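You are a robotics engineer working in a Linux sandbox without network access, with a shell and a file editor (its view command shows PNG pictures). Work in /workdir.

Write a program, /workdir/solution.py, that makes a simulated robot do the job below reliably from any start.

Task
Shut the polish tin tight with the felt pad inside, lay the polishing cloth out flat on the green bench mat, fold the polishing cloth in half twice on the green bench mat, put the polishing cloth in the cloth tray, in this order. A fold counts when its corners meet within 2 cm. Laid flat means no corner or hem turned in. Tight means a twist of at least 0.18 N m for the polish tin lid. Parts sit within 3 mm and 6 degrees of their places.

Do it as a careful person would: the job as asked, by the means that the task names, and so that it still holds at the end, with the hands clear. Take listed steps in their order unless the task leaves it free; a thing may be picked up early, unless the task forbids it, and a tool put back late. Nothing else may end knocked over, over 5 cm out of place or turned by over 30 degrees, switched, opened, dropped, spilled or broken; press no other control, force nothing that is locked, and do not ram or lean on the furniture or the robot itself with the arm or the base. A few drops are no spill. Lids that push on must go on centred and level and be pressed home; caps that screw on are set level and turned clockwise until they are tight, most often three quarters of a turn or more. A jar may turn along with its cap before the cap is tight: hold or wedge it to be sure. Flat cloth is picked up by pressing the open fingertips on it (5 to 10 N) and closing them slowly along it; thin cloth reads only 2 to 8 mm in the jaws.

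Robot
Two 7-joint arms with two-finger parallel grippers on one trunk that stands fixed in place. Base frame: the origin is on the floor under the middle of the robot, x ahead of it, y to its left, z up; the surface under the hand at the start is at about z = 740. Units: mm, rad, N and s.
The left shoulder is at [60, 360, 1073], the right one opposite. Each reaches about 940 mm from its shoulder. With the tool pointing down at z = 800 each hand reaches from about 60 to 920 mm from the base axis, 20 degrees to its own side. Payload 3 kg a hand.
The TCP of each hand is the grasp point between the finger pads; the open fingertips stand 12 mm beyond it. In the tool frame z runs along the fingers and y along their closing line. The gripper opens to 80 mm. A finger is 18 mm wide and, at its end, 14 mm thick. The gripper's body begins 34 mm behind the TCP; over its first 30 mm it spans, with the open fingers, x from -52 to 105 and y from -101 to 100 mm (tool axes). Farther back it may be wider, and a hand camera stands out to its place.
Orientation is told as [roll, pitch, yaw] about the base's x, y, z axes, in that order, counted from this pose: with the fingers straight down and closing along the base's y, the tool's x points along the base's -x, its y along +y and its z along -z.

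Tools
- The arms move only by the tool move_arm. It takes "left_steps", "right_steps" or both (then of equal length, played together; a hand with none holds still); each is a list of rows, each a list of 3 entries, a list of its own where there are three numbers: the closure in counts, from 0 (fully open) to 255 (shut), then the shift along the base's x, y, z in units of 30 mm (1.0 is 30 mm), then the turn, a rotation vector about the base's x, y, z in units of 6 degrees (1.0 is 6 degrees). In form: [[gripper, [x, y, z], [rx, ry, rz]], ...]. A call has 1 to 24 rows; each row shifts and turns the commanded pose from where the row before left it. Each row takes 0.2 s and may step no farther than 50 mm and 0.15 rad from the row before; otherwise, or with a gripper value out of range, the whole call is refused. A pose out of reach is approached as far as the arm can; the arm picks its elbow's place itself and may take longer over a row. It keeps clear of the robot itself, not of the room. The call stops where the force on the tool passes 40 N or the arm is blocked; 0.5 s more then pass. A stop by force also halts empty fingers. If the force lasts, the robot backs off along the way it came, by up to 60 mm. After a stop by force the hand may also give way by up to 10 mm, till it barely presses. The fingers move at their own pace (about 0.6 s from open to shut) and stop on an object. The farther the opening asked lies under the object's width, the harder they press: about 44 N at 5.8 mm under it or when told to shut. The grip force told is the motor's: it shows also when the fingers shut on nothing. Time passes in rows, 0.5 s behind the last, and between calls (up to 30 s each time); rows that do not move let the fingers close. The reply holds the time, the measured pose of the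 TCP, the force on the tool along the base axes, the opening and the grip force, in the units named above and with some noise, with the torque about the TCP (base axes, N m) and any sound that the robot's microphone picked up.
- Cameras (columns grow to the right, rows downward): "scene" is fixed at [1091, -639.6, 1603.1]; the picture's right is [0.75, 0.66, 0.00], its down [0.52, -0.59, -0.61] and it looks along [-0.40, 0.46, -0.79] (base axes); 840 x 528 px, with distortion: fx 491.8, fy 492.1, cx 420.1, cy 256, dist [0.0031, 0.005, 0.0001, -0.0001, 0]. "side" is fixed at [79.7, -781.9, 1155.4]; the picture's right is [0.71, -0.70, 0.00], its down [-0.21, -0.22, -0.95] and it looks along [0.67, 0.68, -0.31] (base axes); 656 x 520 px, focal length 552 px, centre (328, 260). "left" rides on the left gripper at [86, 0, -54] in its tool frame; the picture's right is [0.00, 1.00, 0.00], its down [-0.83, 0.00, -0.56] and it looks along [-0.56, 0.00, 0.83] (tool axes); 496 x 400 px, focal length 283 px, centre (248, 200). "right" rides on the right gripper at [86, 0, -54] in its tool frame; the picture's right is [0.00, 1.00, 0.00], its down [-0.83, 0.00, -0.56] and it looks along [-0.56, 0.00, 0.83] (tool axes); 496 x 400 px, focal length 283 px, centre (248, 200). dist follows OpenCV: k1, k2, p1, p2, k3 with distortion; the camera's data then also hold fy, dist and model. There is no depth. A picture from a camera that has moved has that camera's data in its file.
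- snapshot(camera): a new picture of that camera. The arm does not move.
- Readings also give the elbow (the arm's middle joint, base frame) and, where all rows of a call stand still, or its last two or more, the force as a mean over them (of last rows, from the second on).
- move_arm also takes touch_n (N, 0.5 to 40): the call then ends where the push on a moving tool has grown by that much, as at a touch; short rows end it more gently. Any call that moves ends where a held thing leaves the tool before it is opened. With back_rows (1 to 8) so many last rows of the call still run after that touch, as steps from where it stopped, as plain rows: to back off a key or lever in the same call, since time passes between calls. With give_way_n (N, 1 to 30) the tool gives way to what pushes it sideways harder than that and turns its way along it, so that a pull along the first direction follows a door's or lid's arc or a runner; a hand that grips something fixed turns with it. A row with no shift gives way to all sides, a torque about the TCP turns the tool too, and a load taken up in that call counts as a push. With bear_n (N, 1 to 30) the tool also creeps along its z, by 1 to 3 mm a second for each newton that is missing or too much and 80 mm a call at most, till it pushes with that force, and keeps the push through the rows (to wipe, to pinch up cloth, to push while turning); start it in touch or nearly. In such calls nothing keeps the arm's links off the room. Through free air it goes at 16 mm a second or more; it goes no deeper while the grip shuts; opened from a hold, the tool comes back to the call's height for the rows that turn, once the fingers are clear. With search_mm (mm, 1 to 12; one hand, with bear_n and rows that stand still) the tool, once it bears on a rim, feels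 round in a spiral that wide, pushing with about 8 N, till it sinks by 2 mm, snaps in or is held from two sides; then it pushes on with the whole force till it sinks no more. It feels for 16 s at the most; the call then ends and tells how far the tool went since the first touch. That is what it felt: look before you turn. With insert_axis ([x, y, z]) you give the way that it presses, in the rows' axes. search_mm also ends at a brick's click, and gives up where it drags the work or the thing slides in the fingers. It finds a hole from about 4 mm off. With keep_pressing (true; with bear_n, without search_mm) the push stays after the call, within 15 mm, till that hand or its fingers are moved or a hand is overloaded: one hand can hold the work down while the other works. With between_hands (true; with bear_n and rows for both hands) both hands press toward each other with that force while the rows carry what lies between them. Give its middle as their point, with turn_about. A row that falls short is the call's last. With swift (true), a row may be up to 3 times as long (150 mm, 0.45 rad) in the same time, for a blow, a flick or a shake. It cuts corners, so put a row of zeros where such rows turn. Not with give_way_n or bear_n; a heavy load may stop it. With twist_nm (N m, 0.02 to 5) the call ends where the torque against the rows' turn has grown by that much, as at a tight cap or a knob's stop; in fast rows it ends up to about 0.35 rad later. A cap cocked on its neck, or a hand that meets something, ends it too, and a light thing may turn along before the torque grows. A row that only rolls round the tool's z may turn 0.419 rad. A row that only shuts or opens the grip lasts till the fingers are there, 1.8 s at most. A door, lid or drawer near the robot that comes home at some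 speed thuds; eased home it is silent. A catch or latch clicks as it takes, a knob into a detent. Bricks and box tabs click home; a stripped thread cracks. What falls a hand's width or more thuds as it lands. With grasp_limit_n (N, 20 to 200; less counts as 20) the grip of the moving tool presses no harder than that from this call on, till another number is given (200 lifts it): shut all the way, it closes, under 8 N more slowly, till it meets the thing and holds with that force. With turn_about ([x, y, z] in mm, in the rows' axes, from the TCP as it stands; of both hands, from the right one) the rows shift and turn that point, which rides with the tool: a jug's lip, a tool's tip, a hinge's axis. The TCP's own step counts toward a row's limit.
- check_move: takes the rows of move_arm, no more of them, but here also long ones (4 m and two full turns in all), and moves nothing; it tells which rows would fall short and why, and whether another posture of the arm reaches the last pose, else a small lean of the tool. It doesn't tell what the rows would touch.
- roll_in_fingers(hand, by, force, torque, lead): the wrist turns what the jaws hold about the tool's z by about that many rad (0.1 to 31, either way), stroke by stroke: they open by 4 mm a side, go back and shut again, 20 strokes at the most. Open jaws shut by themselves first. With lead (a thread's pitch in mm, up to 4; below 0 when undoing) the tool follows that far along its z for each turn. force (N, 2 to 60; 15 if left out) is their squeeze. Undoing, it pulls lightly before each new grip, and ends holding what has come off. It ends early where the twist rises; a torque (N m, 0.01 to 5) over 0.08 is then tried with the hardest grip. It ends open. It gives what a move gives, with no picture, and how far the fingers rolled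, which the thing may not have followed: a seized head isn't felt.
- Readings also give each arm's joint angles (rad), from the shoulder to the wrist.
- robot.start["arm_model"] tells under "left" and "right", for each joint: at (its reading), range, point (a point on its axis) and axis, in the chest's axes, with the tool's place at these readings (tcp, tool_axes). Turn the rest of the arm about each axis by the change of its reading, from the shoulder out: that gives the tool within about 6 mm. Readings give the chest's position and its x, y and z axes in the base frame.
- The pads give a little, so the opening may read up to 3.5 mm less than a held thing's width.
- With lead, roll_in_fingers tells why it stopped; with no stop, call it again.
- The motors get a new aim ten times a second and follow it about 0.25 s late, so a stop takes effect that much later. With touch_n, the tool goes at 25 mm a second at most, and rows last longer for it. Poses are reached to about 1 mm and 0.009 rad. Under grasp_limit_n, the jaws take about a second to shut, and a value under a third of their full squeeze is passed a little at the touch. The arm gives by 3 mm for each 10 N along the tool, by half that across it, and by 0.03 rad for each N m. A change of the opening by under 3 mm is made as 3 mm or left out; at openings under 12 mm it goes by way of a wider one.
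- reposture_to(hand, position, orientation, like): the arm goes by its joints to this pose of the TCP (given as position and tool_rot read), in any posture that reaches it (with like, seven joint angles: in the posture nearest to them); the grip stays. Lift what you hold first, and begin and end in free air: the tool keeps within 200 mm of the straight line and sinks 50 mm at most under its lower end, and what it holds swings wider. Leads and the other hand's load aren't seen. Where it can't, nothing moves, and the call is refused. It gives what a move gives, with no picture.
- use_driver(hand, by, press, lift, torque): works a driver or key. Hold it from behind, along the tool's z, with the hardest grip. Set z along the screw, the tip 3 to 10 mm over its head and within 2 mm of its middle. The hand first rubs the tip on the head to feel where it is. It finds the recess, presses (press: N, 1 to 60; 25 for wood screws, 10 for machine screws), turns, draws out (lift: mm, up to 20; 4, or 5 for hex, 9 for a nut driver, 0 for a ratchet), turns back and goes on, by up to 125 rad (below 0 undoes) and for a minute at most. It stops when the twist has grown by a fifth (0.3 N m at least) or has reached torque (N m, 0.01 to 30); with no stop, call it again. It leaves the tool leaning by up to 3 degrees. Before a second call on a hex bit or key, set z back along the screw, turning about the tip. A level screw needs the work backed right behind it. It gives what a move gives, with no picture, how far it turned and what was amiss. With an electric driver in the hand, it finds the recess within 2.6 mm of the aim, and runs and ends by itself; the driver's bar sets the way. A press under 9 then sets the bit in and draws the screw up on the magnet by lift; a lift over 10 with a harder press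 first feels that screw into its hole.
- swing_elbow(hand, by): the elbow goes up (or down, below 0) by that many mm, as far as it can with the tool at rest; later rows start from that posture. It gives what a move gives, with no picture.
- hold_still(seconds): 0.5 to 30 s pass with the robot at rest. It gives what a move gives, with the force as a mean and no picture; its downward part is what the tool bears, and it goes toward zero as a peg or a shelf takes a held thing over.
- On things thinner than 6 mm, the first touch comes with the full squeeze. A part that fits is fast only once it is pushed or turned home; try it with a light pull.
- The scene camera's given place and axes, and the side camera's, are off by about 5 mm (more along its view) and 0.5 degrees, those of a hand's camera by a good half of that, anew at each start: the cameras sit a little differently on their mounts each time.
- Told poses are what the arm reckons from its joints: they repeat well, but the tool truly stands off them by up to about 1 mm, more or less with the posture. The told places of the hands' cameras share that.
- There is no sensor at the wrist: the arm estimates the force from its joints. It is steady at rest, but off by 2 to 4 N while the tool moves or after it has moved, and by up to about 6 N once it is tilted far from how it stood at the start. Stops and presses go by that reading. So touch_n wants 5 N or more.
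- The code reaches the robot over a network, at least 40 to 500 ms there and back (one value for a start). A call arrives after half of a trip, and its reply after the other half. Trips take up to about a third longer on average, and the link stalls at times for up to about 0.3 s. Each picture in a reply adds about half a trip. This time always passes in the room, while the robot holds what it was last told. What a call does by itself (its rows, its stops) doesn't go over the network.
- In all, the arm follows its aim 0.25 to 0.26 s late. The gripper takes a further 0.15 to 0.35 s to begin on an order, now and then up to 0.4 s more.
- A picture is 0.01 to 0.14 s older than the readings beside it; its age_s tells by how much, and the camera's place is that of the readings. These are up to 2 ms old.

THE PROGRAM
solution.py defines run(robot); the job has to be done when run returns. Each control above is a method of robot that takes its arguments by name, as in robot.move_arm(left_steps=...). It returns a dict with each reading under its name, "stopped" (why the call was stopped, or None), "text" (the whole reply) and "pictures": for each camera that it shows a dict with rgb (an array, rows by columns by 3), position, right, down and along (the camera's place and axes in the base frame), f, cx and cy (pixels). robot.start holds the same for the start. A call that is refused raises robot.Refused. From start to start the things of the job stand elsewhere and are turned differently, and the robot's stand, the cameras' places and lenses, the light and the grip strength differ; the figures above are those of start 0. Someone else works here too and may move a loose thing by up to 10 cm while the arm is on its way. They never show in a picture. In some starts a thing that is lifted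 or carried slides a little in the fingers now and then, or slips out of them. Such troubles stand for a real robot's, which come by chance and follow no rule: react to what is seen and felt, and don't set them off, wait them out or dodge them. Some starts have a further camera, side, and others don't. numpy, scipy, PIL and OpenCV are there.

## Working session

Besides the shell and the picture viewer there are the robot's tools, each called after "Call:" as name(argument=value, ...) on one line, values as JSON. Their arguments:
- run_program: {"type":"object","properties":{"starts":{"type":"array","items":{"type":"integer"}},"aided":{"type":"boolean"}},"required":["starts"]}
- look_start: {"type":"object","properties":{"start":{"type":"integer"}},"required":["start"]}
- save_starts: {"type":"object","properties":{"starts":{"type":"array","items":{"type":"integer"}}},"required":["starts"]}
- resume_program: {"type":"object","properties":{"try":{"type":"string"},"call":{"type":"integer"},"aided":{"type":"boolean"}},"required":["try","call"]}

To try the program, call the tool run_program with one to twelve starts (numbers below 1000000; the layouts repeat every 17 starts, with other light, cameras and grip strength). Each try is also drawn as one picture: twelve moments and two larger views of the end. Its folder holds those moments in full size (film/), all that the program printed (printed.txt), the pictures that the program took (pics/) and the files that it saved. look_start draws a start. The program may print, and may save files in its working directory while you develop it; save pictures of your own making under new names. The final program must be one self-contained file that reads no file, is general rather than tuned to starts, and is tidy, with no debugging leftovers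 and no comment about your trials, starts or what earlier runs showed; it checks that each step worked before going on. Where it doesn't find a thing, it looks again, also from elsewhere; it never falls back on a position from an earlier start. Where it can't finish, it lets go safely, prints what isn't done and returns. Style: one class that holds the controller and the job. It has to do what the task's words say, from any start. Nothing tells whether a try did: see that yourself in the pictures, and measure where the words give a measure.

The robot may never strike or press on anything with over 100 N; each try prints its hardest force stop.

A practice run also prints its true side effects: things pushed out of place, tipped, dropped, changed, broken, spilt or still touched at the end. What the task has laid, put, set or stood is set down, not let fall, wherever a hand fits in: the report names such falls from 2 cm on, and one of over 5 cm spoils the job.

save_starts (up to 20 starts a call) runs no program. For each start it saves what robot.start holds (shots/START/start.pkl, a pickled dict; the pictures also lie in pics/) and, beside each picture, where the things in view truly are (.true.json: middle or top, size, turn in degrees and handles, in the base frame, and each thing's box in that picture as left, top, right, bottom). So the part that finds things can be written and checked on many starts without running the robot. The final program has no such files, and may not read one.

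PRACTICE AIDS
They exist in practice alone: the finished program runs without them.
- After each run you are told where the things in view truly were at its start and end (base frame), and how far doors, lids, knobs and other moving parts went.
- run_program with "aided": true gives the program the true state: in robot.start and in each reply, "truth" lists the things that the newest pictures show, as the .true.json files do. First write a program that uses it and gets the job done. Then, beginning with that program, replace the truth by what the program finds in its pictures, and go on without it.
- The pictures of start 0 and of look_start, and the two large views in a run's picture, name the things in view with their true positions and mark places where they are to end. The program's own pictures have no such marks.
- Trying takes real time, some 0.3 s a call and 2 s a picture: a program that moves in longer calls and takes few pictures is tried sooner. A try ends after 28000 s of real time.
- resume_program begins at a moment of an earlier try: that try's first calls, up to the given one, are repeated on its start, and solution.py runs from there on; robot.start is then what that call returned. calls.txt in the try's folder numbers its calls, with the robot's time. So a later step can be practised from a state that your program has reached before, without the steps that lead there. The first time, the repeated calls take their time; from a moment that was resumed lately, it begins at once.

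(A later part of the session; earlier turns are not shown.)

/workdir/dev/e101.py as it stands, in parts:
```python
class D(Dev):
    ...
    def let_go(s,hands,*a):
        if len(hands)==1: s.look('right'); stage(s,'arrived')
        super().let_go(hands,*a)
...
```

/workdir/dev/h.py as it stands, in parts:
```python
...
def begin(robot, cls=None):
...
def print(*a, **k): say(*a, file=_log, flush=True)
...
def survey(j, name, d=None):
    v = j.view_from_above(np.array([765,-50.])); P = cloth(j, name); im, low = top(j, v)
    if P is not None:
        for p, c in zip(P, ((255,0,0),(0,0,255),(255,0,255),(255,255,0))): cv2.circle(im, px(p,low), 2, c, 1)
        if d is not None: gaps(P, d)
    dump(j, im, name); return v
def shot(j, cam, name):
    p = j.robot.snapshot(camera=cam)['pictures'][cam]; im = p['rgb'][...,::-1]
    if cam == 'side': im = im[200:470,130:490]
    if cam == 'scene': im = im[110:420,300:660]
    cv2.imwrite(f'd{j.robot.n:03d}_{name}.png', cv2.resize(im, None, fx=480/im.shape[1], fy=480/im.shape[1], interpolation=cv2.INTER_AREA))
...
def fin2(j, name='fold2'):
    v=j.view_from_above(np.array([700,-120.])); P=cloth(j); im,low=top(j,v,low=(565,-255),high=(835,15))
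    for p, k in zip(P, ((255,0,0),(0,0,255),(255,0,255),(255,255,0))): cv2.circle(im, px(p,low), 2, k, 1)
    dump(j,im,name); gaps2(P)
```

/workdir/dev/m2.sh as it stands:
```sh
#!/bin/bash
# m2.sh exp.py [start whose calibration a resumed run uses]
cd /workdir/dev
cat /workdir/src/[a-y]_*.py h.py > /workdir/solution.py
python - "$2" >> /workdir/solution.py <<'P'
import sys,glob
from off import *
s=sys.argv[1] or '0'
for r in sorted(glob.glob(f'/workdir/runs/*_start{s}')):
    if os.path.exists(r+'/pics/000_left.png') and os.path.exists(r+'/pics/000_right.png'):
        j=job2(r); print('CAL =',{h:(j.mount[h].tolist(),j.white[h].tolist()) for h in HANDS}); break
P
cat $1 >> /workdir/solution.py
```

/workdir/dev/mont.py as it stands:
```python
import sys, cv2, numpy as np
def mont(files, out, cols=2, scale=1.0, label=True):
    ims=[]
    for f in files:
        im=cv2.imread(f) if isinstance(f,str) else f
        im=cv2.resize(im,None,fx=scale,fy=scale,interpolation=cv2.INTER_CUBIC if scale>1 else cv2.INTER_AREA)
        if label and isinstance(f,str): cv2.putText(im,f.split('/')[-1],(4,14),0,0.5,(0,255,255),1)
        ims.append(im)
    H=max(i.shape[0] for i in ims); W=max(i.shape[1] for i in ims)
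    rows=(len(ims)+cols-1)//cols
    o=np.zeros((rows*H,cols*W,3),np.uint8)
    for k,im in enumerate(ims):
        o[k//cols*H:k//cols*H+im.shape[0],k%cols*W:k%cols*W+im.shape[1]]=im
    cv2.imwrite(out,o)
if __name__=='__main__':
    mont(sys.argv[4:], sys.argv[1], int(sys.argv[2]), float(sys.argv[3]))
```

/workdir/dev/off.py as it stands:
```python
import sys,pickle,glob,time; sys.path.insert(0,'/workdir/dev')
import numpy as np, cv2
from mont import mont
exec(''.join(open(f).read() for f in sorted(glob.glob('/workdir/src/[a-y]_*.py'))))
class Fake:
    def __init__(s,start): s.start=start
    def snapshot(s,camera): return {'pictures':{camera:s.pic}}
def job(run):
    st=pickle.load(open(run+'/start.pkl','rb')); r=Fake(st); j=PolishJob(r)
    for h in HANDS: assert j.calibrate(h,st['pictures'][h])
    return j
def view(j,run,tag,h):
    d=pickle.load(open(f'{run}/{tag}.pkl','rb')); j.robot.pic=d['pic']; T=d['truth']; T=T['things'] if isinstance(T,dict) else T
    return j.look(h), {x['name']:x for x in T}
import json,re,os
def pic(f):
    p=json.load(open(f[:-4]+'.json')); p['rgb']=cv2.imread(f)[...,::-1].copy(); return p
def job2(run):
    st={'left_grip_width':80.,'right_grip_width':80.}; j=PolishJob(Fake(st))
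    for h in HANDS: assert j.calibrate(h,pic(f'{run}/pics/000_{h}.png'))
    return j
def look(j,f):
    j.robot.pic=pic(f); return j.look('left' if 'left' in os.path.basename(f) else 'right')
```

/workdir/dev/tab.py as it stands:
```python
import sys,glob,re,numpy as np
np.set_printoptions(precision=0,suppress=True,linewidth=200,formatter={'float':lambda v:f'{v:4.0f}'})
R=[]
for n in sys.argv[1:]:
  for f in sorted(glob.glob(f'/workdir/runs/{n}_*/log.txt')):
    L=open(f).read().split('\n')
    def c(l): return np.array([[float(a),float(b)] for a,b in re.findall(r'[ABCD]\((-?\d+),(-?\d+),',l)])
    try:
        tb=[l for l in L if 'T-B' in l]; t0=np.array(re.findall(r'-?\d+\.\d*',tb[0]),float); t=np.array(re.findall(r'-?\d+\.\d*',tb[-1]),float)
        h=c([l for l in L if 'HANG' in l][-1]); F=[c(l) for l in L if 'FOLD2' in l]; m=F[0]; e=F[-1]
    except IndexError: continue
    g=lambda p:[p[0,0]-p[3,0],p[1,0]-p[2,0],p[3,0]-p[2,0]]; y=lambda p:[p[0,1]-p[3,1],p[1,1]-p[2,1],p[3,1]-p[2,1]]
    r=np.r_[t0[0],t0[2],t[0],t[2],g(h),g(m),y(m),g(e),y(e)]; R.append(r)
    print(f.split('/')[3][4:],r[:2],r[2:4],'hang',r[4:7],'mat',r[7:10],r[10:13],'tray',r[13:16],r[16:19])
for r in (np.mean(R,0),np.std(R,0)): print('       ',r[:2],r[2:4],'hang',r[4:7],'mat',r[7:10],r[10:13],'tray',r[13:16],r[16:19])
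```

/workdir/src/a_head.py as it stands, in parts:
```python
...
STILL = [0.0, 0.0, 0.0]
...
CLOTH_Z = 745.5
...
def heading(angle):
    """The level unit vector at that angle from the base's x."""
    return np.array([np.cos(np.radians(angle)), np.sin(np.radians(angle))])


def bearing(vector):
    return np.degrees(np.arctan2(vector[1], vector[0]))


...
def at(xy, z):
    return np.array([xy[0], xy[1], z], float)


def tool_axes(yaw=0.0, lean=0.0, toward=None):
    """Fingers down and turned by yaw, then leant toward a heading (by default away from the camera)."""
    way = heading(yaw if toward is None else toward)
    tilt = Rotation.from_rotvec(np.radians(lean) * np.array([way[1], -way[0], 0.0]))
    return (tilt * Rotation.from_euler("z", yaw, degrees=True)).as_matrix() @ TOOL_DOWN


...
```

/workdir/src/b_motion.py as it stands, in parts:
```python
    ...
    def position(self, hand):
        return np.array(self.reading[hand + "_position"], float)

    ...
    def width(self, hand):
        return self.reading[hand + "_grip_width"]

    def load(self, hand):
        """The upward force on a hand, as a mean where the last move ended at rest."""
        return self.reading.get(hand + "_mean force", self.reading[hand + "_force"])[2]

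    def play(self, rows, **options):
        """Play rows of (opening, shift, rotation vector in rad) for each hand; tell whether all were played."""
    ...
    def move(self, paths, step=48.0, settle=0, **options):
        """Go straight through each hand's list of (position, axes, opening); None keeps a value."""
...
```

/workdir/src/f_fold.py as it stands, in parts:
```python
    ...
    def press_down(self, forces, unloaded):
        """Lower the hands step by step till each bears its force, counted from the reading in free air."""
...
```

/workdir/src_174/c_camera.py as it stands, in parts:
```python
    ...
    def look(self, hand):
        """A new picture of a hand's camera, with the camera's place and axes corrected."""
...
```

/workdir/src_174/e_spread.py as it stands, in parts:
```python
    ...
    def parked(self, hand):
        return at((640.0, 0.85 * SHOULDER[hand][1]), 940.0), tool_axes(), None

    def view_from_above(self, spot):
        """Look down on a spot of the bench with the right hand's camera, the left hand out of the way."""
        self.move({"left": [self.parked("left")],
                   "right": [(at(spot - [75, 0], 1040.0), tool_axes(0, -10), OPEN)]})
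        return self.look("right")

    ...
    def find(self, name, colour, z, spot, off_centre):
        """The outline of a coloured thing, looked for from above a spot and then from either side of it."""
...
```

View /workdir/v/m.png

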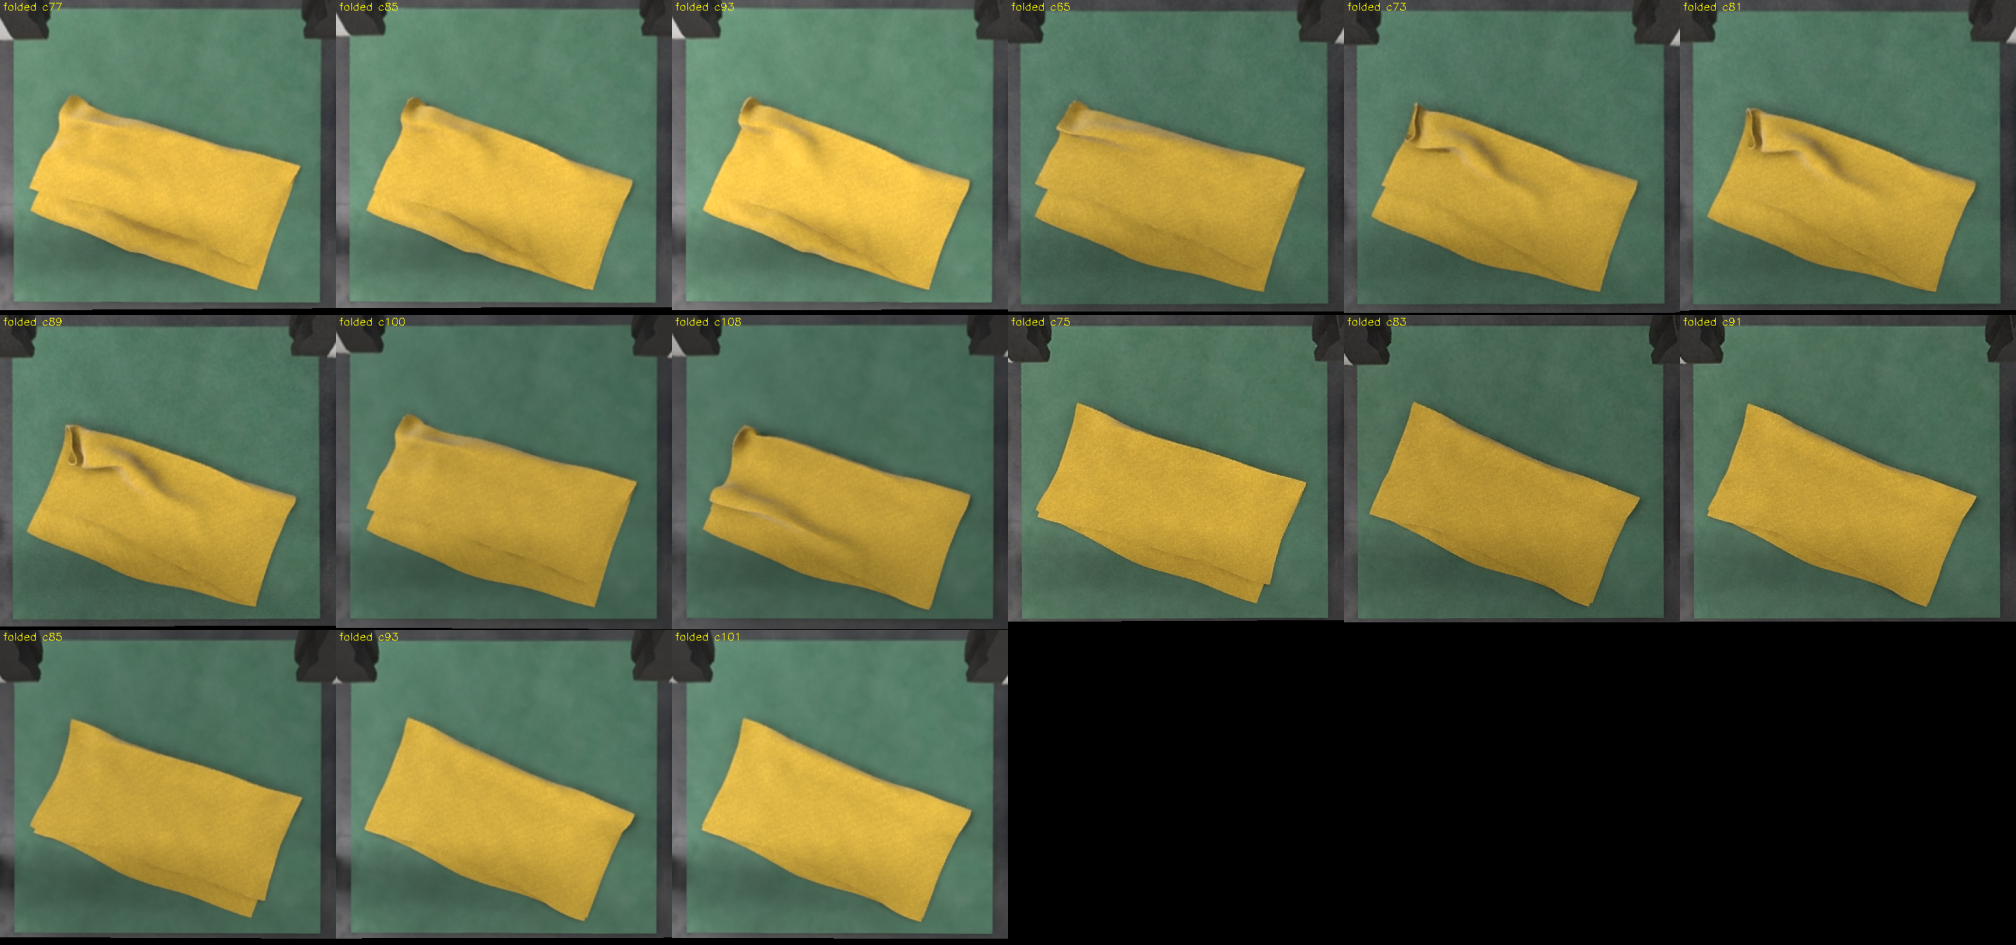

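```bash
cd /workdir/runs; a=$(ls -d 168_*|head -1); b=$(ls -d 169_*|head -1); c=$(ls -d 170_*|head -1); diff $a/solution.py $b/solution.py | cut -c1-170; echo ======; diff $b/solution.py $c/solution.py | cut -c1-170; cd ../dev; for n in 167 168 169 170; do python tab.py $n; done
```

```text
49c49
< Z1=805.;Z2=820.;Z3=815.;SHORT=4.;RW=35.;YAW=2.;RX=66;RA=0;RO=0;WAY=-60;GOAL=(-8,-6);WIPE=dict(left=7.,right=9.)
---
> Z1=805.;Z2=820.;Z3=815.;SHORT=4.;RW=35.;YAW=2.;RX=66;RA=0;RO=0;WAY=-60;GOAL=(-8,-6);WIPE=dict(left=8.5,right=10.);WIPE1=dict(left=5.,right=5.)
693c693
<     def smooth_off(self, way):
---
>     def smooth_off(self, way, wipes):
695,697d694
<         upright = tool_axes(bearing(way) - 90.0)
<         self.move({"left": [(None, None, None)], "right": [(self.position("right") - at(3.7 * way, 0.0), upright, None)]},
<                   settle=3)
703c700,701
<         self.move({hand: [(self.position(hand) + at(WIPE[hand] * way, 0.0), None, None)] for hand in HANDS}, step=3.5, settle=2)
---
>         self.move({hand: [(self.position(hand) + at(wipes[hand] * way, 0.0), None, None)] for hand in HANDS},
>                   step=3.5, settle=2)
747c745,748
<         if not done:
---
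>         if done:
>             self.move({hand: [(None, None, None)] for hand in HANDS}, settle=2)
>             self.smooth_off(way, WIPE1)
>         else:
749c750
<         self.let_go(HANDS)
---
>             self.let_go(HANDS)
805,806c806,807
<                 seen = self.layer_edges(views[hand], tip + 28.0 * inward, way, 26.0, max(25.0, excess + 15.0))[1]
<                 short[hand] = seen or -max(excess - 6.0, 1.0 if attempt else 5.0)
---
>                 widest = max(25.0, excess + 15.0)
>                 short[hand] = self.layer_edges(views[hand], tip + 28.0 * inward, way, 26.0, widest)[1] or -excess
808c809
<             fits = {hand: -attempt / 2 < gap < SHORT + 4.0 + attempt / 2 for hand, gap in short.items()}
---
>             fits = {hand: -12.0 < gap < 3.5 + attempt / 2 for hand, gap in short.items()}
813c814
<                 shift = -0.85 * aside + way * (SHORT - short[hand]) * (not fits[hand])
---
>                 shift = -0.85 * aside - way * (short[hand] + 2.0) * (not fits[hand])
852c853,855
<             self.smooth_off(heading(SPINE_HEADING))
---
>             upright = (self.position("right") - at(3.7 * heading(SPINE_HEADING), 0.0), tool_axes(SPINE_HEADING - 90.0), None)
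>             self.move({"left": [(None, None, None)], "right": [upright]}, settle=3)
>             self.smooth_off(heading(SPINE_HEADING), WIPE)
1141a1145,1146
> def run(robot):
>     j=D(Spy(robot)); h=int(j.position('right')[0]*10+j.position('left')[1]*10)%2; WIPE1.update(left=4.+3*h,right=4.+3*h); print('WIPE1',WIPE1['left']); j.run()
======
49c49
< Z1=805.;Z2=820.;Z3=815.;SHORT=4.;RW=35.;YAW=2.;RX=66;RA=0;RO=0;WAY=-60;GOAL=(-8,-6);WIPE=dict(left=8.5,right=10.);WIPE1=dict(left=5.,right=5.)
---
> Z1=805.;Z2=820.;Z3=815.;SHORT=4.;SW=58.;SUP=1.8;YAW=-43.;RA=0;RO=0;WAY=-60;GOAL=(62.,-84.);WIPE=dict(left=8.5,right=10.);WIPE1=dict(left=5.,right=5.)
745,748c745
<         if done:
<             self.move({hand: [(None, None, None)] for hand in HANDS}, settle=2)
<             self.smooth_off(way, WIPE1)
<         else:
---
>         if not done:
750c747
<             self.let_go(HANDS)
---
>         self.let_go(HANDS)
861,909d857
<     def top_edge(self, view, spot, inward):
<         """How far inward of a spot the innermost step in shade lies, which is the top layer's edge, and its slant."""
<         depths, sides = np.arange(-15.0, 55.0, 0.25), np.arange(-11.0, 11.1)
<         spots = spot + depths[None, :, None] * inward + sides[:, None, None] * np.array([-inward[1], inward[0]])
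<         red = np.nan_to_num(self.colours(view, spots, PACKET_Z))[..., 0]
<         shade = np.log(cv2.GaussianBlur(red, (0, 0), sigmaX=1.2, sigmaY=1.0) + 5.0)
<         step = 8.0 * (gaussian_filter1d(shade, 2.5, order=1) - gaussian_filter1d(shade, 10.0, order=1).clip(0.0))
<         gaps, slants = np.meshgrid(np.arange(-8.0, 40.0, 0.25), np.arange(-0.36, 0.361, 0.015))
<         lines = gaps[..., None] + slants[..., None] * sides
<         strength = map_coordinates(step, np.broadcast_arrays(np.arange(len(sides)), (lines - depths[0]) * 4), order=1)
<         clear = strength.clip(-0.06, 0.06).mean(2).max(0) > 0.026
<         if not clear.any():
<             return 0.0, 0.0
<         innermost = np.abs(gaps - gaps[0, clear].max() + 1.0) <= 1.5
<         best = np.where(innermost, strength.clip(-0.2, 0.2).mean(2), -1.0).argmax()
<         return gaps.flat[best], slants.flat[best]
< 
<     def top_corner(self, tip, ways):
<         """The corner of the box round all layers at a tip, and how far along the ways the top layer's lies from it."""
<         view = self.peer_at({"right": (tip, ways.sum(0))}, PLEAN)["right"]
<         grid = np.dstack(np.meshgrid(np.arange(-35.0, 30.0, 0.5), np.arange(-35.0, 30.0, 0.5)))
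<         cloth = self.painted(self.colours(view, tip + grid @ ways, PACKET_Z), "yellow")
<         cloth = cv2.medianBlur(cloth.astype(np.uint8), 5) > 0
<         if not cloth.any():
<             raise Unfinished("the folded cloth's corners are not seen")
<         box = tip + grid[cloth].min(0) @ ways
<         down = self.top_edge(view, box + 32.0 * ways[0], ways[1])[0]
<         along = self.top_edge(view, box + (down + 14.0) * ways[1], ways[0])[0]
<         down, slant = self.top_edge(view, box + (along + 14.0) * ways[0], ways[1])
<         return box, np.array([along, down - 14.0 * slant])
< 
<     def even_top_layer(self, outline):
<         """Slide the top layer of the twice folded cloth till its corner lies just inside the other three."""
<         outward = self.spine_of(outline)[1]
<         ways = np.array([heading(bearing(outward) + 90.0), outward])
<         tip = outline[(outline @ ways.sum(0)).argmin()].astype(float)
<         for _ in range(NTRY):
<             tip, gap = self.top_corner(tip, ways)
<             miss = np.array(AIM) - gap
<             if gap[0] < 3.5:
<                 miss[0] = BLIND + 0.3 * max(-miss[1], 0.0)
<             print("  top gap", gap, "miss", miss)
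<             if abs(miss[0]) < TOL[0] and miss[1] > -TOL[1]:
<                 return True
<             miss[1] = min(miss[1], 0.0)
<             start = tip + (gap + [PX if miss[0] > 0 else 22.0, PY]) @ ways
<             self.drag({"right": (start, start + (miss + 3.5 * unit(miss)) @ ways)})
<         return False
< 
912,920c860,868
<     def rake(self, spot, outward, opening):
<         """Gather all layers at a folded edge: the inner finger stays put while the outer one sweeps the edge in."""
<         axes = tool_axes(bearing(outward) + 90.0, 5.0, bearing(-outward))
<         place = spot - (opening / 2 - 6.0) * outward - FINGERTIP * axes[:2, 2]
<         self.move({"left": [self.parked("left")], "right": [(at(place, 830.0), axes, opening)]})
<         self.move({"right": [(at(place, MAT_Z + 22.0), axes, opening)]}, step=25.0)
<         sweep = [(gap, at(-2.0 * outward, 0.0), STILL) for gap in (*np.arange(opening - 4.0, 11.0, -4.0), 0.0)]
<         self.play({"right": [(opening, STILL, STILL)] * 7 + sweep + [(0.0, STILL, STILL)]},
<                   bear_n=8.0, insert_axis=[0, 0, -1], grasp_limit_n=200)
---
>     def take_corner(self, spot, way):
>         """Squeeze the folded cloth's closed corner from both sides, the fingertips skimming the mat."""
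>         axes = tool_axes(bearing(way))
>         self.move({"left": [self.parked("left")], "right": [(at(spot, 830.0), axes, SW)]})
>         self.move({"right": [(at(spot, 790.0), axes, SW)]}, settle=3)
>         unloaded = {"right": self.load("right")}
>         self.move({"right": [(at(spot, 761.0), axes, SW)]}, step=10.0, settle=3)
>         self.press_down({"right": 6.0}, unloaded)
>         self.play({"right": [(SW, [0, 0, SUP], STILL)] + [(SW, STILL, STILL)] * 2 + [(0.0, STILL, STILL)]})
925,933c873
<     def spine_of(self, outline):
<         """The middle of the twice folded cloth's closed edge, and the way out of the cloth there."""
<         outward, along = heading(SPINE_HEADING), heading(SPINE_HEADING + 90.0)
<         centre = sum(way * np.percentile(outline @ way, [10, 90]).mean() for way in (outward, along))
<         ends = [self.edge_on(outline, centre + CLOTH_SIDE / 4 * outward + aside * along, outward)
<                 for aside in (-40.0, 40.0)]
<         return np.mean(ends, axis=0), heading(bearing(ends[1] - ends[0]) - 90.0)
< 
<     def draw_into_tray(self, outline, tray, opening):
---
>     def draw_into_tray(self, outline, tray, depth):
935,946c875,886
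<         spine, outward = self.spine_of(outline)
<         along = heading(bearing(outward) + 90.0)
<         print("  tray", tray.ravel(), "spine", spine, bearing(outward))
<         if self.rake(self.edge_on(outline, spine + RX * along, outward), outward, opening):
<             start, way, pull = self.position("right"), heading(WAY), heading(bearing(outward) + 25.0)
<             goal = tray.mean(0) + GOAL + [RX, opening - 6.0 - CLOTH_SIDE / 4]
<             path = [(start + at(5.0 * pull, 30.0), tool_axes(bearing(along)), None),
<                     (at(start[:2] + 35.0 * pull, Z1), None, None)] * bool(start[1] > tray[1, 1])
<             path += [(at(goal - back * way, z), tool_axes(YAW), None) for back, z in TPATH
<                      if back == 0.0 or (goal - back * way)[1] < start[1]]
<             if self.move({"right": path}, step=TSTEP):
<                 self.play({"right": [(gap, [0.0, -2.0, 0.0], STILL) for gap in (14.0, 20.0)]})
---
>         angle = (cv2.minAreaRect(outline)[2] + 55.0) % 90.0 - 55.0
>         way, across = heading(angle - 45.0), heading(angle + 45.0)
>         reach = (outline @ way).max()
>         flanks = outline[np.abs(outline @ way - reach + 18.0) < 1.5] @ across
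>         print("  tray", tray.ravel(), "angle", angle)
>         if self.take_corner((reach - depth) * way + (flanks.min() + flanks.max()) / 2 * across, way):
>             start, goal = self.position("right"), tray.mean(0) + GOAL
>             path = [(start + at(5.0 * way, 30.0), None, None), (at(start[:2] + 35.0 * way, Z1), None, None)]
>             path *= bool(start[1] > tray[1, 1])
>             path += [(at(goal - back * heading(WAY), z), tool_axes(YAW), None) for back, z in TPATH
>                      if back == 0.0 or (goal - back * heading(WAY))[1] < start[1]]
>             self.move({"right": path}, step=TSTEP)
980,981c920,921
<                 self.draw_into_tray(outline, tray, RW + 5.0 * min(attempt, 2))
<                 spot = self.position("right")[:2] + [-RX, CLOTH_SIDE / 4]
---
>                 self.draw_into_tray(outline, tray, 12.0 + 4.0 * min(attempt, 2))
>                 spot = self.position("right")[:2] + [-60.0, CLOTH_SIDE / 4]
1144,1146c1084,1085
<     D(Spy(robot)).run()
< def run(robot):
<     j=D(Spy(robot)); h=int(j.position('right')[0]*10+j.position('left')[1]*10)%2; WIPE1.update(left=4.+3*h,right=4.+3*h); print('WIPE1',WIPE1['left']); j.run()
---
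>     global SLIDE
>     j=D(Spy(robot)); h=int(j.position('right')[0]*10+j.position('left')[1]*10)%2; SLIDE=(24.,48.)[h]; print('WIPE1',SLIDE); j.run()
start106 [  -5   -6] [  -5   -5] hang [  -9   -3    2] mat [ -11  -14    0] [  -2    2    4] tray [ -11  -14    0] [  -2    2    4]
start107 [  -3   -7] [  -6   -5] hang [ -10   -8   -6] mat [ -14   -9    2] [  -2   -4   -5] tray [ -14   -9    2] [  -2   -4   -5]
start108 [  -5   -6] [  -4   -6] hang [   0   -3   -7] mat [ -10   -9   -5] [  -0   -1   -1] tray [ -10   -9   -5] [  -0   -1   -1]
start109 [  -6   -3] [  -5   -3] hang [  -3   -5  -10] mat [ -14  -22   -8] [   1    2   -1] tray [ -14  -22   -8] [   1    2   -1]
start110 [  -6   -8] [  -8   -7] hang [  -3   -7  -12] mat [  -3  -25   10] [ -27  -23   -5] tray [  -3  -25   10] [ -27  -23   -5]
start111 [  -4   -6] [  -4   -6] hang [ -11  -11   -9] mat [ -20  -17    2] [  -6   -2    0] tray [ -20  -17    2] [  -6   -2    0]
start112 [  -5   -9] [  -7   -6] hang [  -8   -7    0] mat [ -12  -20    4] [  -6    4    1] tray [ -12  -20    4] [  -6    4    1]
start113 [  -6   -6] [  -8   -5] hang [  -3   -6   -4] mat [  -5  -13    1] [  -2   -4    1] tray [  -5  -13    1] [  -2   -4    1]
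start114 [  -5   -5] [  -7   -5] hang [  -8   -4    2] mat [ -26  -11   17] [ -21   -1    1] tray [ -26  -11   17] [ -21   -1    1]
start115 [  -4   -8] [  -6   -6] hang [ -14  -15   -8] mat [ -12  -26    7] [ -12   -2    3] tray [ -12  -26    7] [ -12   -2    3]
start116 [  -4   -8] [  -7   -7] hang [ -11  -15   -4] mat [ -13  -23    4] [ -10   -9    4] tray [ -13  -23    4] [ -10   -9    4]
start117 [  -4   -6] [  -2   -6] hang [  -1   -6  -12] mat [   3   -9   11] [  -8   -6   -1] tray [   3   -9   11] [  -8   -6   -1]
        [  -5   -7] [  -6   -6] hang [  -7   -8   -6] mat [ -11  -16    4] [  -8   -4    0] tray [ -11  -16    4] [  -8   -4    0]
        [   1    2] [   2    1] hang [   4    4    5] mat [   7    6    7] [   8    7    3] tray [   7    6    7] [   8    7    3]
start118 [  -4   -4] [  -1    1] hang [  -4   19    0] mat [  -6   14   -4] [   2   -2   -2] tray [  -9   10   -2] [ -17    9    0]
start119 [  -5   -7] [  -1   -1] hang [   1   18   13] mat [   1    9    7] [   6   -8   -3] tray [  -3    4   12] [   1   -9   -2]
start120 [  -5   -8] [   0    3] hang [  -8   25    8] mat [  -9   20  -10] [   0   -4    0] tray [ -14   14  -14] [  -5   -4    0]
start122 [  -8   -7] [   1    3] hang [  13   22   -2] mat [   6   19  -10] [   2    1   -2] tray [   4   13   -6] [  -1    0   -1]
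start123 [  -5   -6] [   5   -2] hang [  29   17    7] mat [  27   13   -2] [   5   -1   -4] tray [  26    2    2] [  -2    4   -1]
start124 [  -5   -5] [  -1   -3] hang [   4   -4  -12] mat [  -3   -5  -12] [   0    0    2] tray [  -5   -9   -7] [  -8    0    0]
start125 [  -3   -6] [  -1   -1] hang [ -11  -10   -2] mat [ -15   -9   -4] [  -4   -5    1] tray [ -13   -8   -3] [  -7   -7   -1]
start126 [  -4   -5] [   6    2] hang [  19   24   16] mat [  14   19    9] [   1    0   -3] tray [  11   13   10] [  -4   -1    0]
start127 [  -4   -7] [   0    5] hang [   1   12   -2] mat [   2   12   -7] [   0   -9   -5] tray [   2    8   -5] [ -11   -7   -3]
start128 [  -6   -8] [  -2   -4] hang [  -2   10  -10] mat [  -3    9  -11] [   1   -9   -2] tray [  -9    1   -2] [  -9    3    1]
start129 [  -5   -7] [  -2    4] hang [  11   13    4] mat [   7   15    5] [   4   -7   -5] tray [  -2    6    8] [  -4   -5  -10]
        [  -5   -6] [   1    1] hang [   5   13    2] mat [   2   11   -4] [   2   -4   -2] tray [  -1    5   -1] [  -6   -2   -2]
        [   1    1] [   3    3] hang [  12   11    8] mat [  11    9    7] [   3    4    2] tray [  11    8    8] [   5    5    3]
start130 [  -5   -2] [  -5   -3] hang [   4   -6   -8] mat [  -1   -7   -6] [  -2   -8   -1] tray [  -2   -9   -2] [  -9   -5   -1]
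start131 [  -3   -2] [  -3   -3] hang [  -8  -10  -10] mat [  -8   -9   -7] [  -2   -9    1] tray [ -19  -16   -1] [ -17   -3    0]
start132 [  -2   -5] [  -4   -4] hang [ -11   -8   -1] mat [ -13   -6    0] [  -2   -3    1] tray [ -19  -11   -1] [ -18    1    2]
start133 [  -4   -4] [  -3   -4] hang [   2   -5   -9] mat [  -1   -9   -7] [  -1   -4    1] tray [  -5  -11   -2] [  -5   -3    2]
start134 [  -2    0] [  -1   -5] hang [   2  -11  -11] mat [  -3  -11  -11] [   1   -5    4] tray [  -6  -12   -9] [  -5   -5    1]
start135 [  -1    2] [  -4   -4] hang [  -4   -6   -5] mat [  -9   -8   -4] [  -1   -3    0] tray [ -14  -10   -2] [ -19   -3   -1]
start136 [   2    2] [  -6   -5] hang [  -1   -7   -9] mat [  -6   -9   -6] [   0  -12    0] tray [  -9  -15   -2] [ -17  -11    0]
start137 [  -5   -2] [  -5   -2] hang [  -6   -4   -9] mat [ -11   -6  -12] [  -1   -1    1] tray [ -12   -6   -7] [  -6   -3   -1]
start138 [  -2   -0] [  -4   -7] hang [   0   -6   11] mat [  -2   -7   18] [  -1   -9    1] tray [   0   -8   24] [  -5  -10    3]
start139 [  -3   -1] [  -2   -0] hang [  -7   19   11] mat [  -9   13    4] [   0   -2   -1] tray [  -8    4   30] [  -4    1  -14]
start140 [   1   -2] [  -6   -2] hang [  -6   -6   -9] mat [ -12   -6   -9] [  -3   -4    3] tray [ -13   -7   -8] [  -6   -3    2]
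start141 [  -5   -3] [  -7   -3] hang [   2   -2  -10] mat [  -5   -4  -12] [   0   -2   -1] tray [  -3   -7   -7] [ -14   -1   -2]
        [  -2   -2] [  -4   -4] hang [  -3   -4   -5] mat [  -7   -6   -4] [  -1   -5    1] tray [  -9   -9    1] [ -10   -4   -1]
        [   2    2] [   2    2] hang [   5    7    8] mat [   4    6    8] [   1    3    1] tray [   6    5   12] [   6    4    4]
start142 [  -4   -9] [  -8   -9] hang [   3   -7   -9] mat [  -1  -11   -6] [   0   -4    2] tray [  -3  -17   -6] [  -3   -7    1]
start143 [  -5   -8] [  -8   -6] hang [ -12   -4    6] mat [  -4   -9   19] [   1   -4    3] tray [ -16  -10   19] [ -13   -7    4]
start144 [  -3  -18] [  -5  -17] hang [   0   -6   -6] mat [   2  -17    0] [  -1   -7    4] tray [  -3  -19   -1] [  -4   -6    1]
start145 [   8   -8] [  -6   -5] hang [ -11   -8    7] mat [ -13   -8    1] [   0   -8    0] tray [ -15  -11    9] [  -6   -5   -1]
start146 [  -3   -8] [  -4   -5] hang [  -5   -8   -8] mat [  -7  -20  -10] [   0  -12    2] tray [  -8  -24  -14] [   2   -7    2]
start147 [  -4   -6] [  -7   -6] hang [   3   -9  -10] mat [  -3  -13   -2] [  -1   -5    7] tray [  -7  -15   -1] [  -7   -5    4]
start148 [  -0   -6] [  -1   -4] hang [  -8   -2    1] mat [  -7   -7   -5] [  -1   -4    1] tray [ -10  -10   -6] [  -4   -4    0]
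start149 [  -5   -7] [  -8   -5] hang [  -9   -8   -9] mat [  -8  -19   -3] [   0  -10    3] tray [ -12  -25   -5] [  -5   -7    2]
start150 [  -3   -5] [  -2   -4] hang [  -7   -2   -9] mat [  -7   -9   -2] [   1   -4    3] tray [ -10  -17   -4] [  -7   -3    1]
start151 [  -8   -4] [  -7   -5] hang [  -9   -6   -9] mat [  -6  -17    4] [   0  -12    4] tray [  -7  -19   15] [  -6  -10    0]
start152 [  -4   -4] [  -6   -2] hang [ -14   -5   13] mat [ -16   -9   10] [   2   -4    1] tray [ -18   -9    9] [  -5   -3    2]
start153 [  -7   -5] [  -6   -5] hang [   1   -6  -10] mat [  -4  -12   -8] [   0   -2    1] tray [  -7  -15  -11] [  -2   -2    0]
        [  -3   -7] [  -6   -6] hang [  -6   -6   -4] mat [  -6  -13   -0] [   0   -6    3] tray [ -10  -16    0] [  -5   -6    1]
        [   4    4] [   2    4] hang [   6    2    8] mat [   5    4    8] [   1    3    2] tray [   5    5   10] [   3    2    1]
```

```bash
cd /workdir/dev; for i in $(seq 70 99); do [ -f e$i.py ] && echo "e$i: $(grep -h -E '^\s*def ' e$i.py | sed 's/.*def //; s/(.*//' | tr '\n' ' ') $(grep -h -E '^[A-Z]+=' e$i.py | head -1 | cut -c1-110)"; done; cat dm.py; grep -n -B1 -A12 'FOLD2' ../runs/172_start156/log.txt | head -30; grep -c . ../runs/172_start156/calls.txt
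```

```text
e70: run  
e71: hand both press_down pinch lay_over folded_corners run  
e72: press_down folded_corners run  
e73: hand pinch folded_corners run  
e74: pinch fold_along take_corner let_go draw_into_tray centre_in_tray shut_tin stage run  
e75: run  
e76: offs poses run  VARS=[{},{},dict(T=-8),dict(T=-4),dict(PATH=P2),dict(PATH=P2,TL=18,TR=35),dict(PATH=P3),dict(PATH=P4),dict(LL=
e77: pinch folded_corners run  ENDS=0;MIDDLE=0
e78: chk run  
e79: hand both T axes_of fold2 run  PIN=42.;OUT=4.;FO=dict(left=10.,right=10.);IN=dict(left=10.,right=12.);LL=24.;TILT=3.;H=0.85;LAG=1;PICS=1;REL=
e80: T packet smooth run  DEEP=8.;ALONG=55.;PULL=20.;F=7.;ORDER='sc'
e81: T peer run  
e82: T tamp run  DEPTH=dict(o=16.,h=14.);NEAR=14.;GAP=0.;F=3.;ORDER='oh';HAND='left';PICS=0
e84: T folded_corners pinch let_go hand run  ENDS=0;WIPE=(8,8);WOPEN=30.;BACK=3.;WF=5.;PICS=1
e85: T rake draw_into_tray run  
e86: T hand scene rake move let_go draw_into_tray run  
e87: top_corner run  
e88: T tr rake play draw_into_tray run  
e89: T top_corner draw_into_tray run  EVEN=1
e90: T tr draw_into_tray run  TRACE=1; RX=0.; HP=((185.,950.),(175.,915.),(140.,885.),(95.,848.),(50.,808.),(20.,780.),(0.,766.)); TILT=0.
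e91: T tr rake trial run  RF=8.;RT=5.;MODE='spine';GAPO=6.
e92: T draw_into_tray run  DIAG=0.;YAW=0.
e93: T tr rake draw_into_tray run play  TRACE=0; RX=0.; RW=36.; ZH=802.; TRAIL=0.; GY=-14.; GX=0.
e94: T hand rake trial run  RF=10.;RT=5.;GAPO=6.;RX=-62.;RW=44.;PICS=1
e95: T hand draw_into_tray run  S=18.;OW=70.;PF=8.;YAW=0.;WAY=-53.;GOAL=(-10,-8);DIAG=45.
e96: T hand draw_into_tray run  S=4.;OW=46.;PF=14.;YAW=0.;WAY=-68.;GOAL=(-8,-8);RX=35.;LN=0.
e97: T rel lay_over trial run  
e98: centre_in_tray run  
e99: run  
import sys,glob
from mont import mont
# dm.py cols scale glob...
F=[f for g in sys.argv[3:] for f in sorted(glob.glob('/workdir/runs/'+g))]
mont(F,'/workdir/v/m.png',int(sys.argv[1]),float(sys.argv[2]),label=False)
57-  [125 t=238.3]  TRUE (615,-33,6) (622,-38,2) (631,-36,3) (630,-34,5) open 0.27 top 782.0
58:     FOLD2 A(-10,1,z6) B(-2,-3,z2) C(7,0,z3) D(5,2,z5) max 16.6
59-  rect [175.4 179.9] 1.01
60-  margin -265.0
61-   stage before [-15.   1.] [-9. -2.] [-1.  2.]
62-  tray [ 647. -533.  883. -297.] angle -5.75140380859375
63-  lack [4.2] [760.6]
64-  lack [4.5] [758.8]
65-  lack [1.5] [756.9]
66-  lack [0.4] [756.8]
67-  raked 3.5 [ 759.9 -204.   760.6]
68-   stage squeezed [-14.  -1.] [-10.  -3.] [0. 1.]
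69-   stage arrived [-14.  -4.] [-16.   0.] [1. 1.]
70-  [146 t=281.8]  TRUE (704,-326,6) (702,-323,2) (717,-323,3) (718,-321,6) open 0.25 top 788.0
71:     FOLD2 A(-6,-4,z6) B(-8,-1,z2) C(7,1,z3) D(7,3,z6) max 16.6
72-   stage released [-14.  -5.] [-15.   0.] [1. 2.]
73-  rect [175.  182.1] 1.0
74-  margin 10.0
153
```

```bash
cd /workdir/dev; cat > e102.py <<'E'
def stage(s,name,cam='right'):
    s.look(cam); P=np.array(s.robot.truth['polishing cloth']['own_corners'])
    print('   stage',name,'AD',P[0]-P[3],'BC',P[1]-P[2],'DC',P[3]-P[2],'at',P.mean(0),'max %.1f'%max(np.linalg.norm(a-b) for a in P for b in P),'open',s.robot.truth['polishing cloth']['lies_open'])
def squeeze(s,spot,way,w):
    axes = tool_axes(bearing(way))
    s.move({"left": [s.parked("left")], "right": [(at(spot, 830.0), axes, w)]})
    s.move({"right": [(at(spot, 790.0), axes, w)]}, settle=3)
    unloaded = {"right": s.load("right")}
    s.move({"right": [(at(spot, 761.0), axes, w)]}, step=10.0, settle=3)
    s.press_down({"right": 6.0}, unloaded)
    s.play({"right": [(w, [0, 0, 1.8], STILL)] + [(w, STILL, STILL)] * 2 + [(0.0, STILL, STILL)]})
    s.play({"right": [(0.0, STILL, STILL)] + [(0.0, [0, 0, 2.0], STILL)] * 2 + [(0.0, STILL, STILL)] * 3})
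    print('  width',s.width('right'))
def corner_spot(j,depth):
    outline=j.find("cloth","yellow",CLOTH_Z+3.0,np.array([700.,-120]),60.0)
    angle = (cv2.minAreaRect(outline)[2] + 55.0) % 90.0 - 55.0
    way, across = heading(angle - 45.0), heading(angle + 45.0)
    reach=(outline@way).min(); flanks = outline[np.abs(outline @ way - reach - depth) < 1.5] @ across
    print('  flanks',np.ptp(flanks))
    return (reach+depth)*way+(flanks.min()+flanks.max())/2*across, way
def run(robot):
    j=begin(robot,Dev); j.mat=np.array([[552.,-267],[979,168]])
    fin2(j,'a'); stage(j,'before')
    spot,way=corner_spot(j,DEPTH); squeeze(j,spot,way,W); stage(j,'squeezed'); shot(j,'scene','sq')
    p=j.position('right')
    j.move({'right':[(p+at(-10*way,30),None,None),(p+at(-60*way,30),None,None),(p+at(-80*way,2),None,None)]},step=12.); stage(j,'pulled'); shot(j,'scene','pull')
    j.let_go(['right'],30.); stage(j,'released'); j.view_from_above(np.array([660,-70.])); survey(j,'b')
    spot,way=corner_spot(j,DEPTH); squeeze(j,spot,way,W); stage(j,'squeezed')
    p=j.position('right')
    j.move({'right':[(p+at(10*way,50),None,None),(p+at(60*way,150),None,None)]},step=15.,settle=3); shot(j,'scene','half')
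    j.move({'right':[(p+at(150*way,215),None,None),(p+at(190*way,250),None,None)]},step=15.,settle=3); shot(j,'scene','hang'); stage(j,'hang')
    j.move({'right':[(p+at(230*way,235),None,None),(p+at(190*way,190),None,None),(p+at(110*way,130),None,None),(p+at(50*way,60),None,None),(p+at(20*way,2),None,None)]},step=15.,settle=3); shot(j,'scene','laid'); stage(j,'laid')
    j.let_go(['right'],30.); stage(j,'released'); survey(j,'c')
DEPTH=24.;W=72.
E
./m2.sh e102.py 156; sed -n 120,126p ../runs/172_start156/calls.txt
```

```text
120 229.0 s move_arm
121 230.6 s move_arm
122 232.2 s move_arm
123 233.3 s move_arm
124 238.3 s move_arm
125 238.4 s snapshot
126 240.5 s move_arm
```

Call:
resume_program(try="172_start156", call=125, aided=true)

```text
start 156: the program ran to its end; ended at 311 s after 51 calls; force stops 1, the hardest at 40 N; side effects: none; picture: runs/179_start156/film.png
truly, at the start (base frame, mm): polish tin middle [674.0, 214.0, 760.0], turned -89.0 degrees; felt pad middle [747.0, 285.0, 746.0], turned -83.0 degrees; polish tin lid middle [827.0, 219.0, 746.0], turned -91.0 degrees; polishing cloth middle [765.0, -29.0, 759.0], its own corners [[660.0, 30.0, 745.0], [696.0, -147.0, 745.0], [853.0, -96.0, 745.0], [822.0, 88.0, 745.0]], 33% lying open; green bench mat top [765.0, -50.0, 744.0], turned -90.0 degrees; cloth tray top [765.0, -415.0, 744.0], turned -90.0 degrees
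truly, at the end (base frame, mm): polish tin middle [674.0, 214.0, 760.0], turned -89.0 degrees; felt pad middle [747.0, 285.0, 746.0], turned -83.0 degrees; polish tin lid middle [827.0, 219.0, 746.0], turned -91.0 degrees; polishing cloth middle [675.0, -69.0, 761.0], its own corners [[602.0, 23.0, 757.0], [614.0, -6.0, 745.0], [615.0, -3.0, 745.0], [618.0, 4.0, 745.0]], 20% lying open; green bench mat top [765.0, -50.0, 744.0], turned -90.0 degrees; cloth tray top [765.0, -415.0, 744.0], turned -90.0 degrees
```

```bash
cd /workdir/dev; grep -v lack ../runs/179_*/log.txt | cut -c1-200; python dm.py 4 1.0 "179_*/d*.png"
```

```text
  [2 t=239.3]  TRUE (615,-33,6) (622,-38,2) (631,-36,3) (630,-34,5) open 0.27 top 782.0
     FOLD2 A(-10,1,z6) B(-2,-3,z2) C(7,0,z3) D(5,2,z5) max 16.6
   stage before AD [-15.   1.   1.] BC [-9. -2. -1.] DC [-1.  2.  2.] at [624.5 -35.2 748. ] max 16.6 open 0.27
  flanks 50.44794395588514
  [12] stop=stopped in row 4 (right hand): the force on the tool passed  ('r', [634.1, -49.4, 756.8], [2.1, 0.9, 1.9], 20.5) stops so far: 1, the hardest at 40 N
  width 4.5
   stage squeezed AD [-12.  10.  20.] BC [-5.  4.  4.] DC [0. 2. 3.] at [627.8 -43.5 757.5] max 28.6 open 0.24
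   stage pulled AD [-11.  10.  19.] BC [-6.  4.  5.] DC [-1.  2.  4.] at [577.2  18.5 760. ] max 28.6 open 0.24
   stage released AD [-18.   2.  15.] BC [-7. -3. -4.] DC [0. 5. 3.] at [579.8  25.2 756.2] max 26.6 open 0.25
  [25 t=271.4] b TRUE (568,30,26) (579,20,4) (586,23,8) (587,28,11) open 0.25 top 777.0
  flanks 39.9997246560838
  width 5.1
   stage squeezed AD [-10.  17.  10.] BC [-1.  5.  5.] DC [-1.  2.  5.] at [584.8  21.5 760.2] max 26.6 open 0.24
   stage hang AD [-12.  15.  11.] BC [-2.  4.  5.] DC [-2.  2.  4.] at [ 698.5 -130.2 1011. ] max 26.6 open 0.12
   stage laid AD [-11.  17.   9.] BC [-2.  4.  3.] DC [-1.  2.  4.] at [597.2   4.2 761. ] max 26.0 open 0.18
   stage released AD [-15.   9.  79.] BC [-3. -5.  0.] DC [4. 5. 2.] at [612.5   1.5 765.8] max 83.6 open 0.19
  [51 t=311.3] c TRUE (602,23,13) (614,-6,1) (615,-3,1) (618,4,1) open 0.2 top 793.0
```

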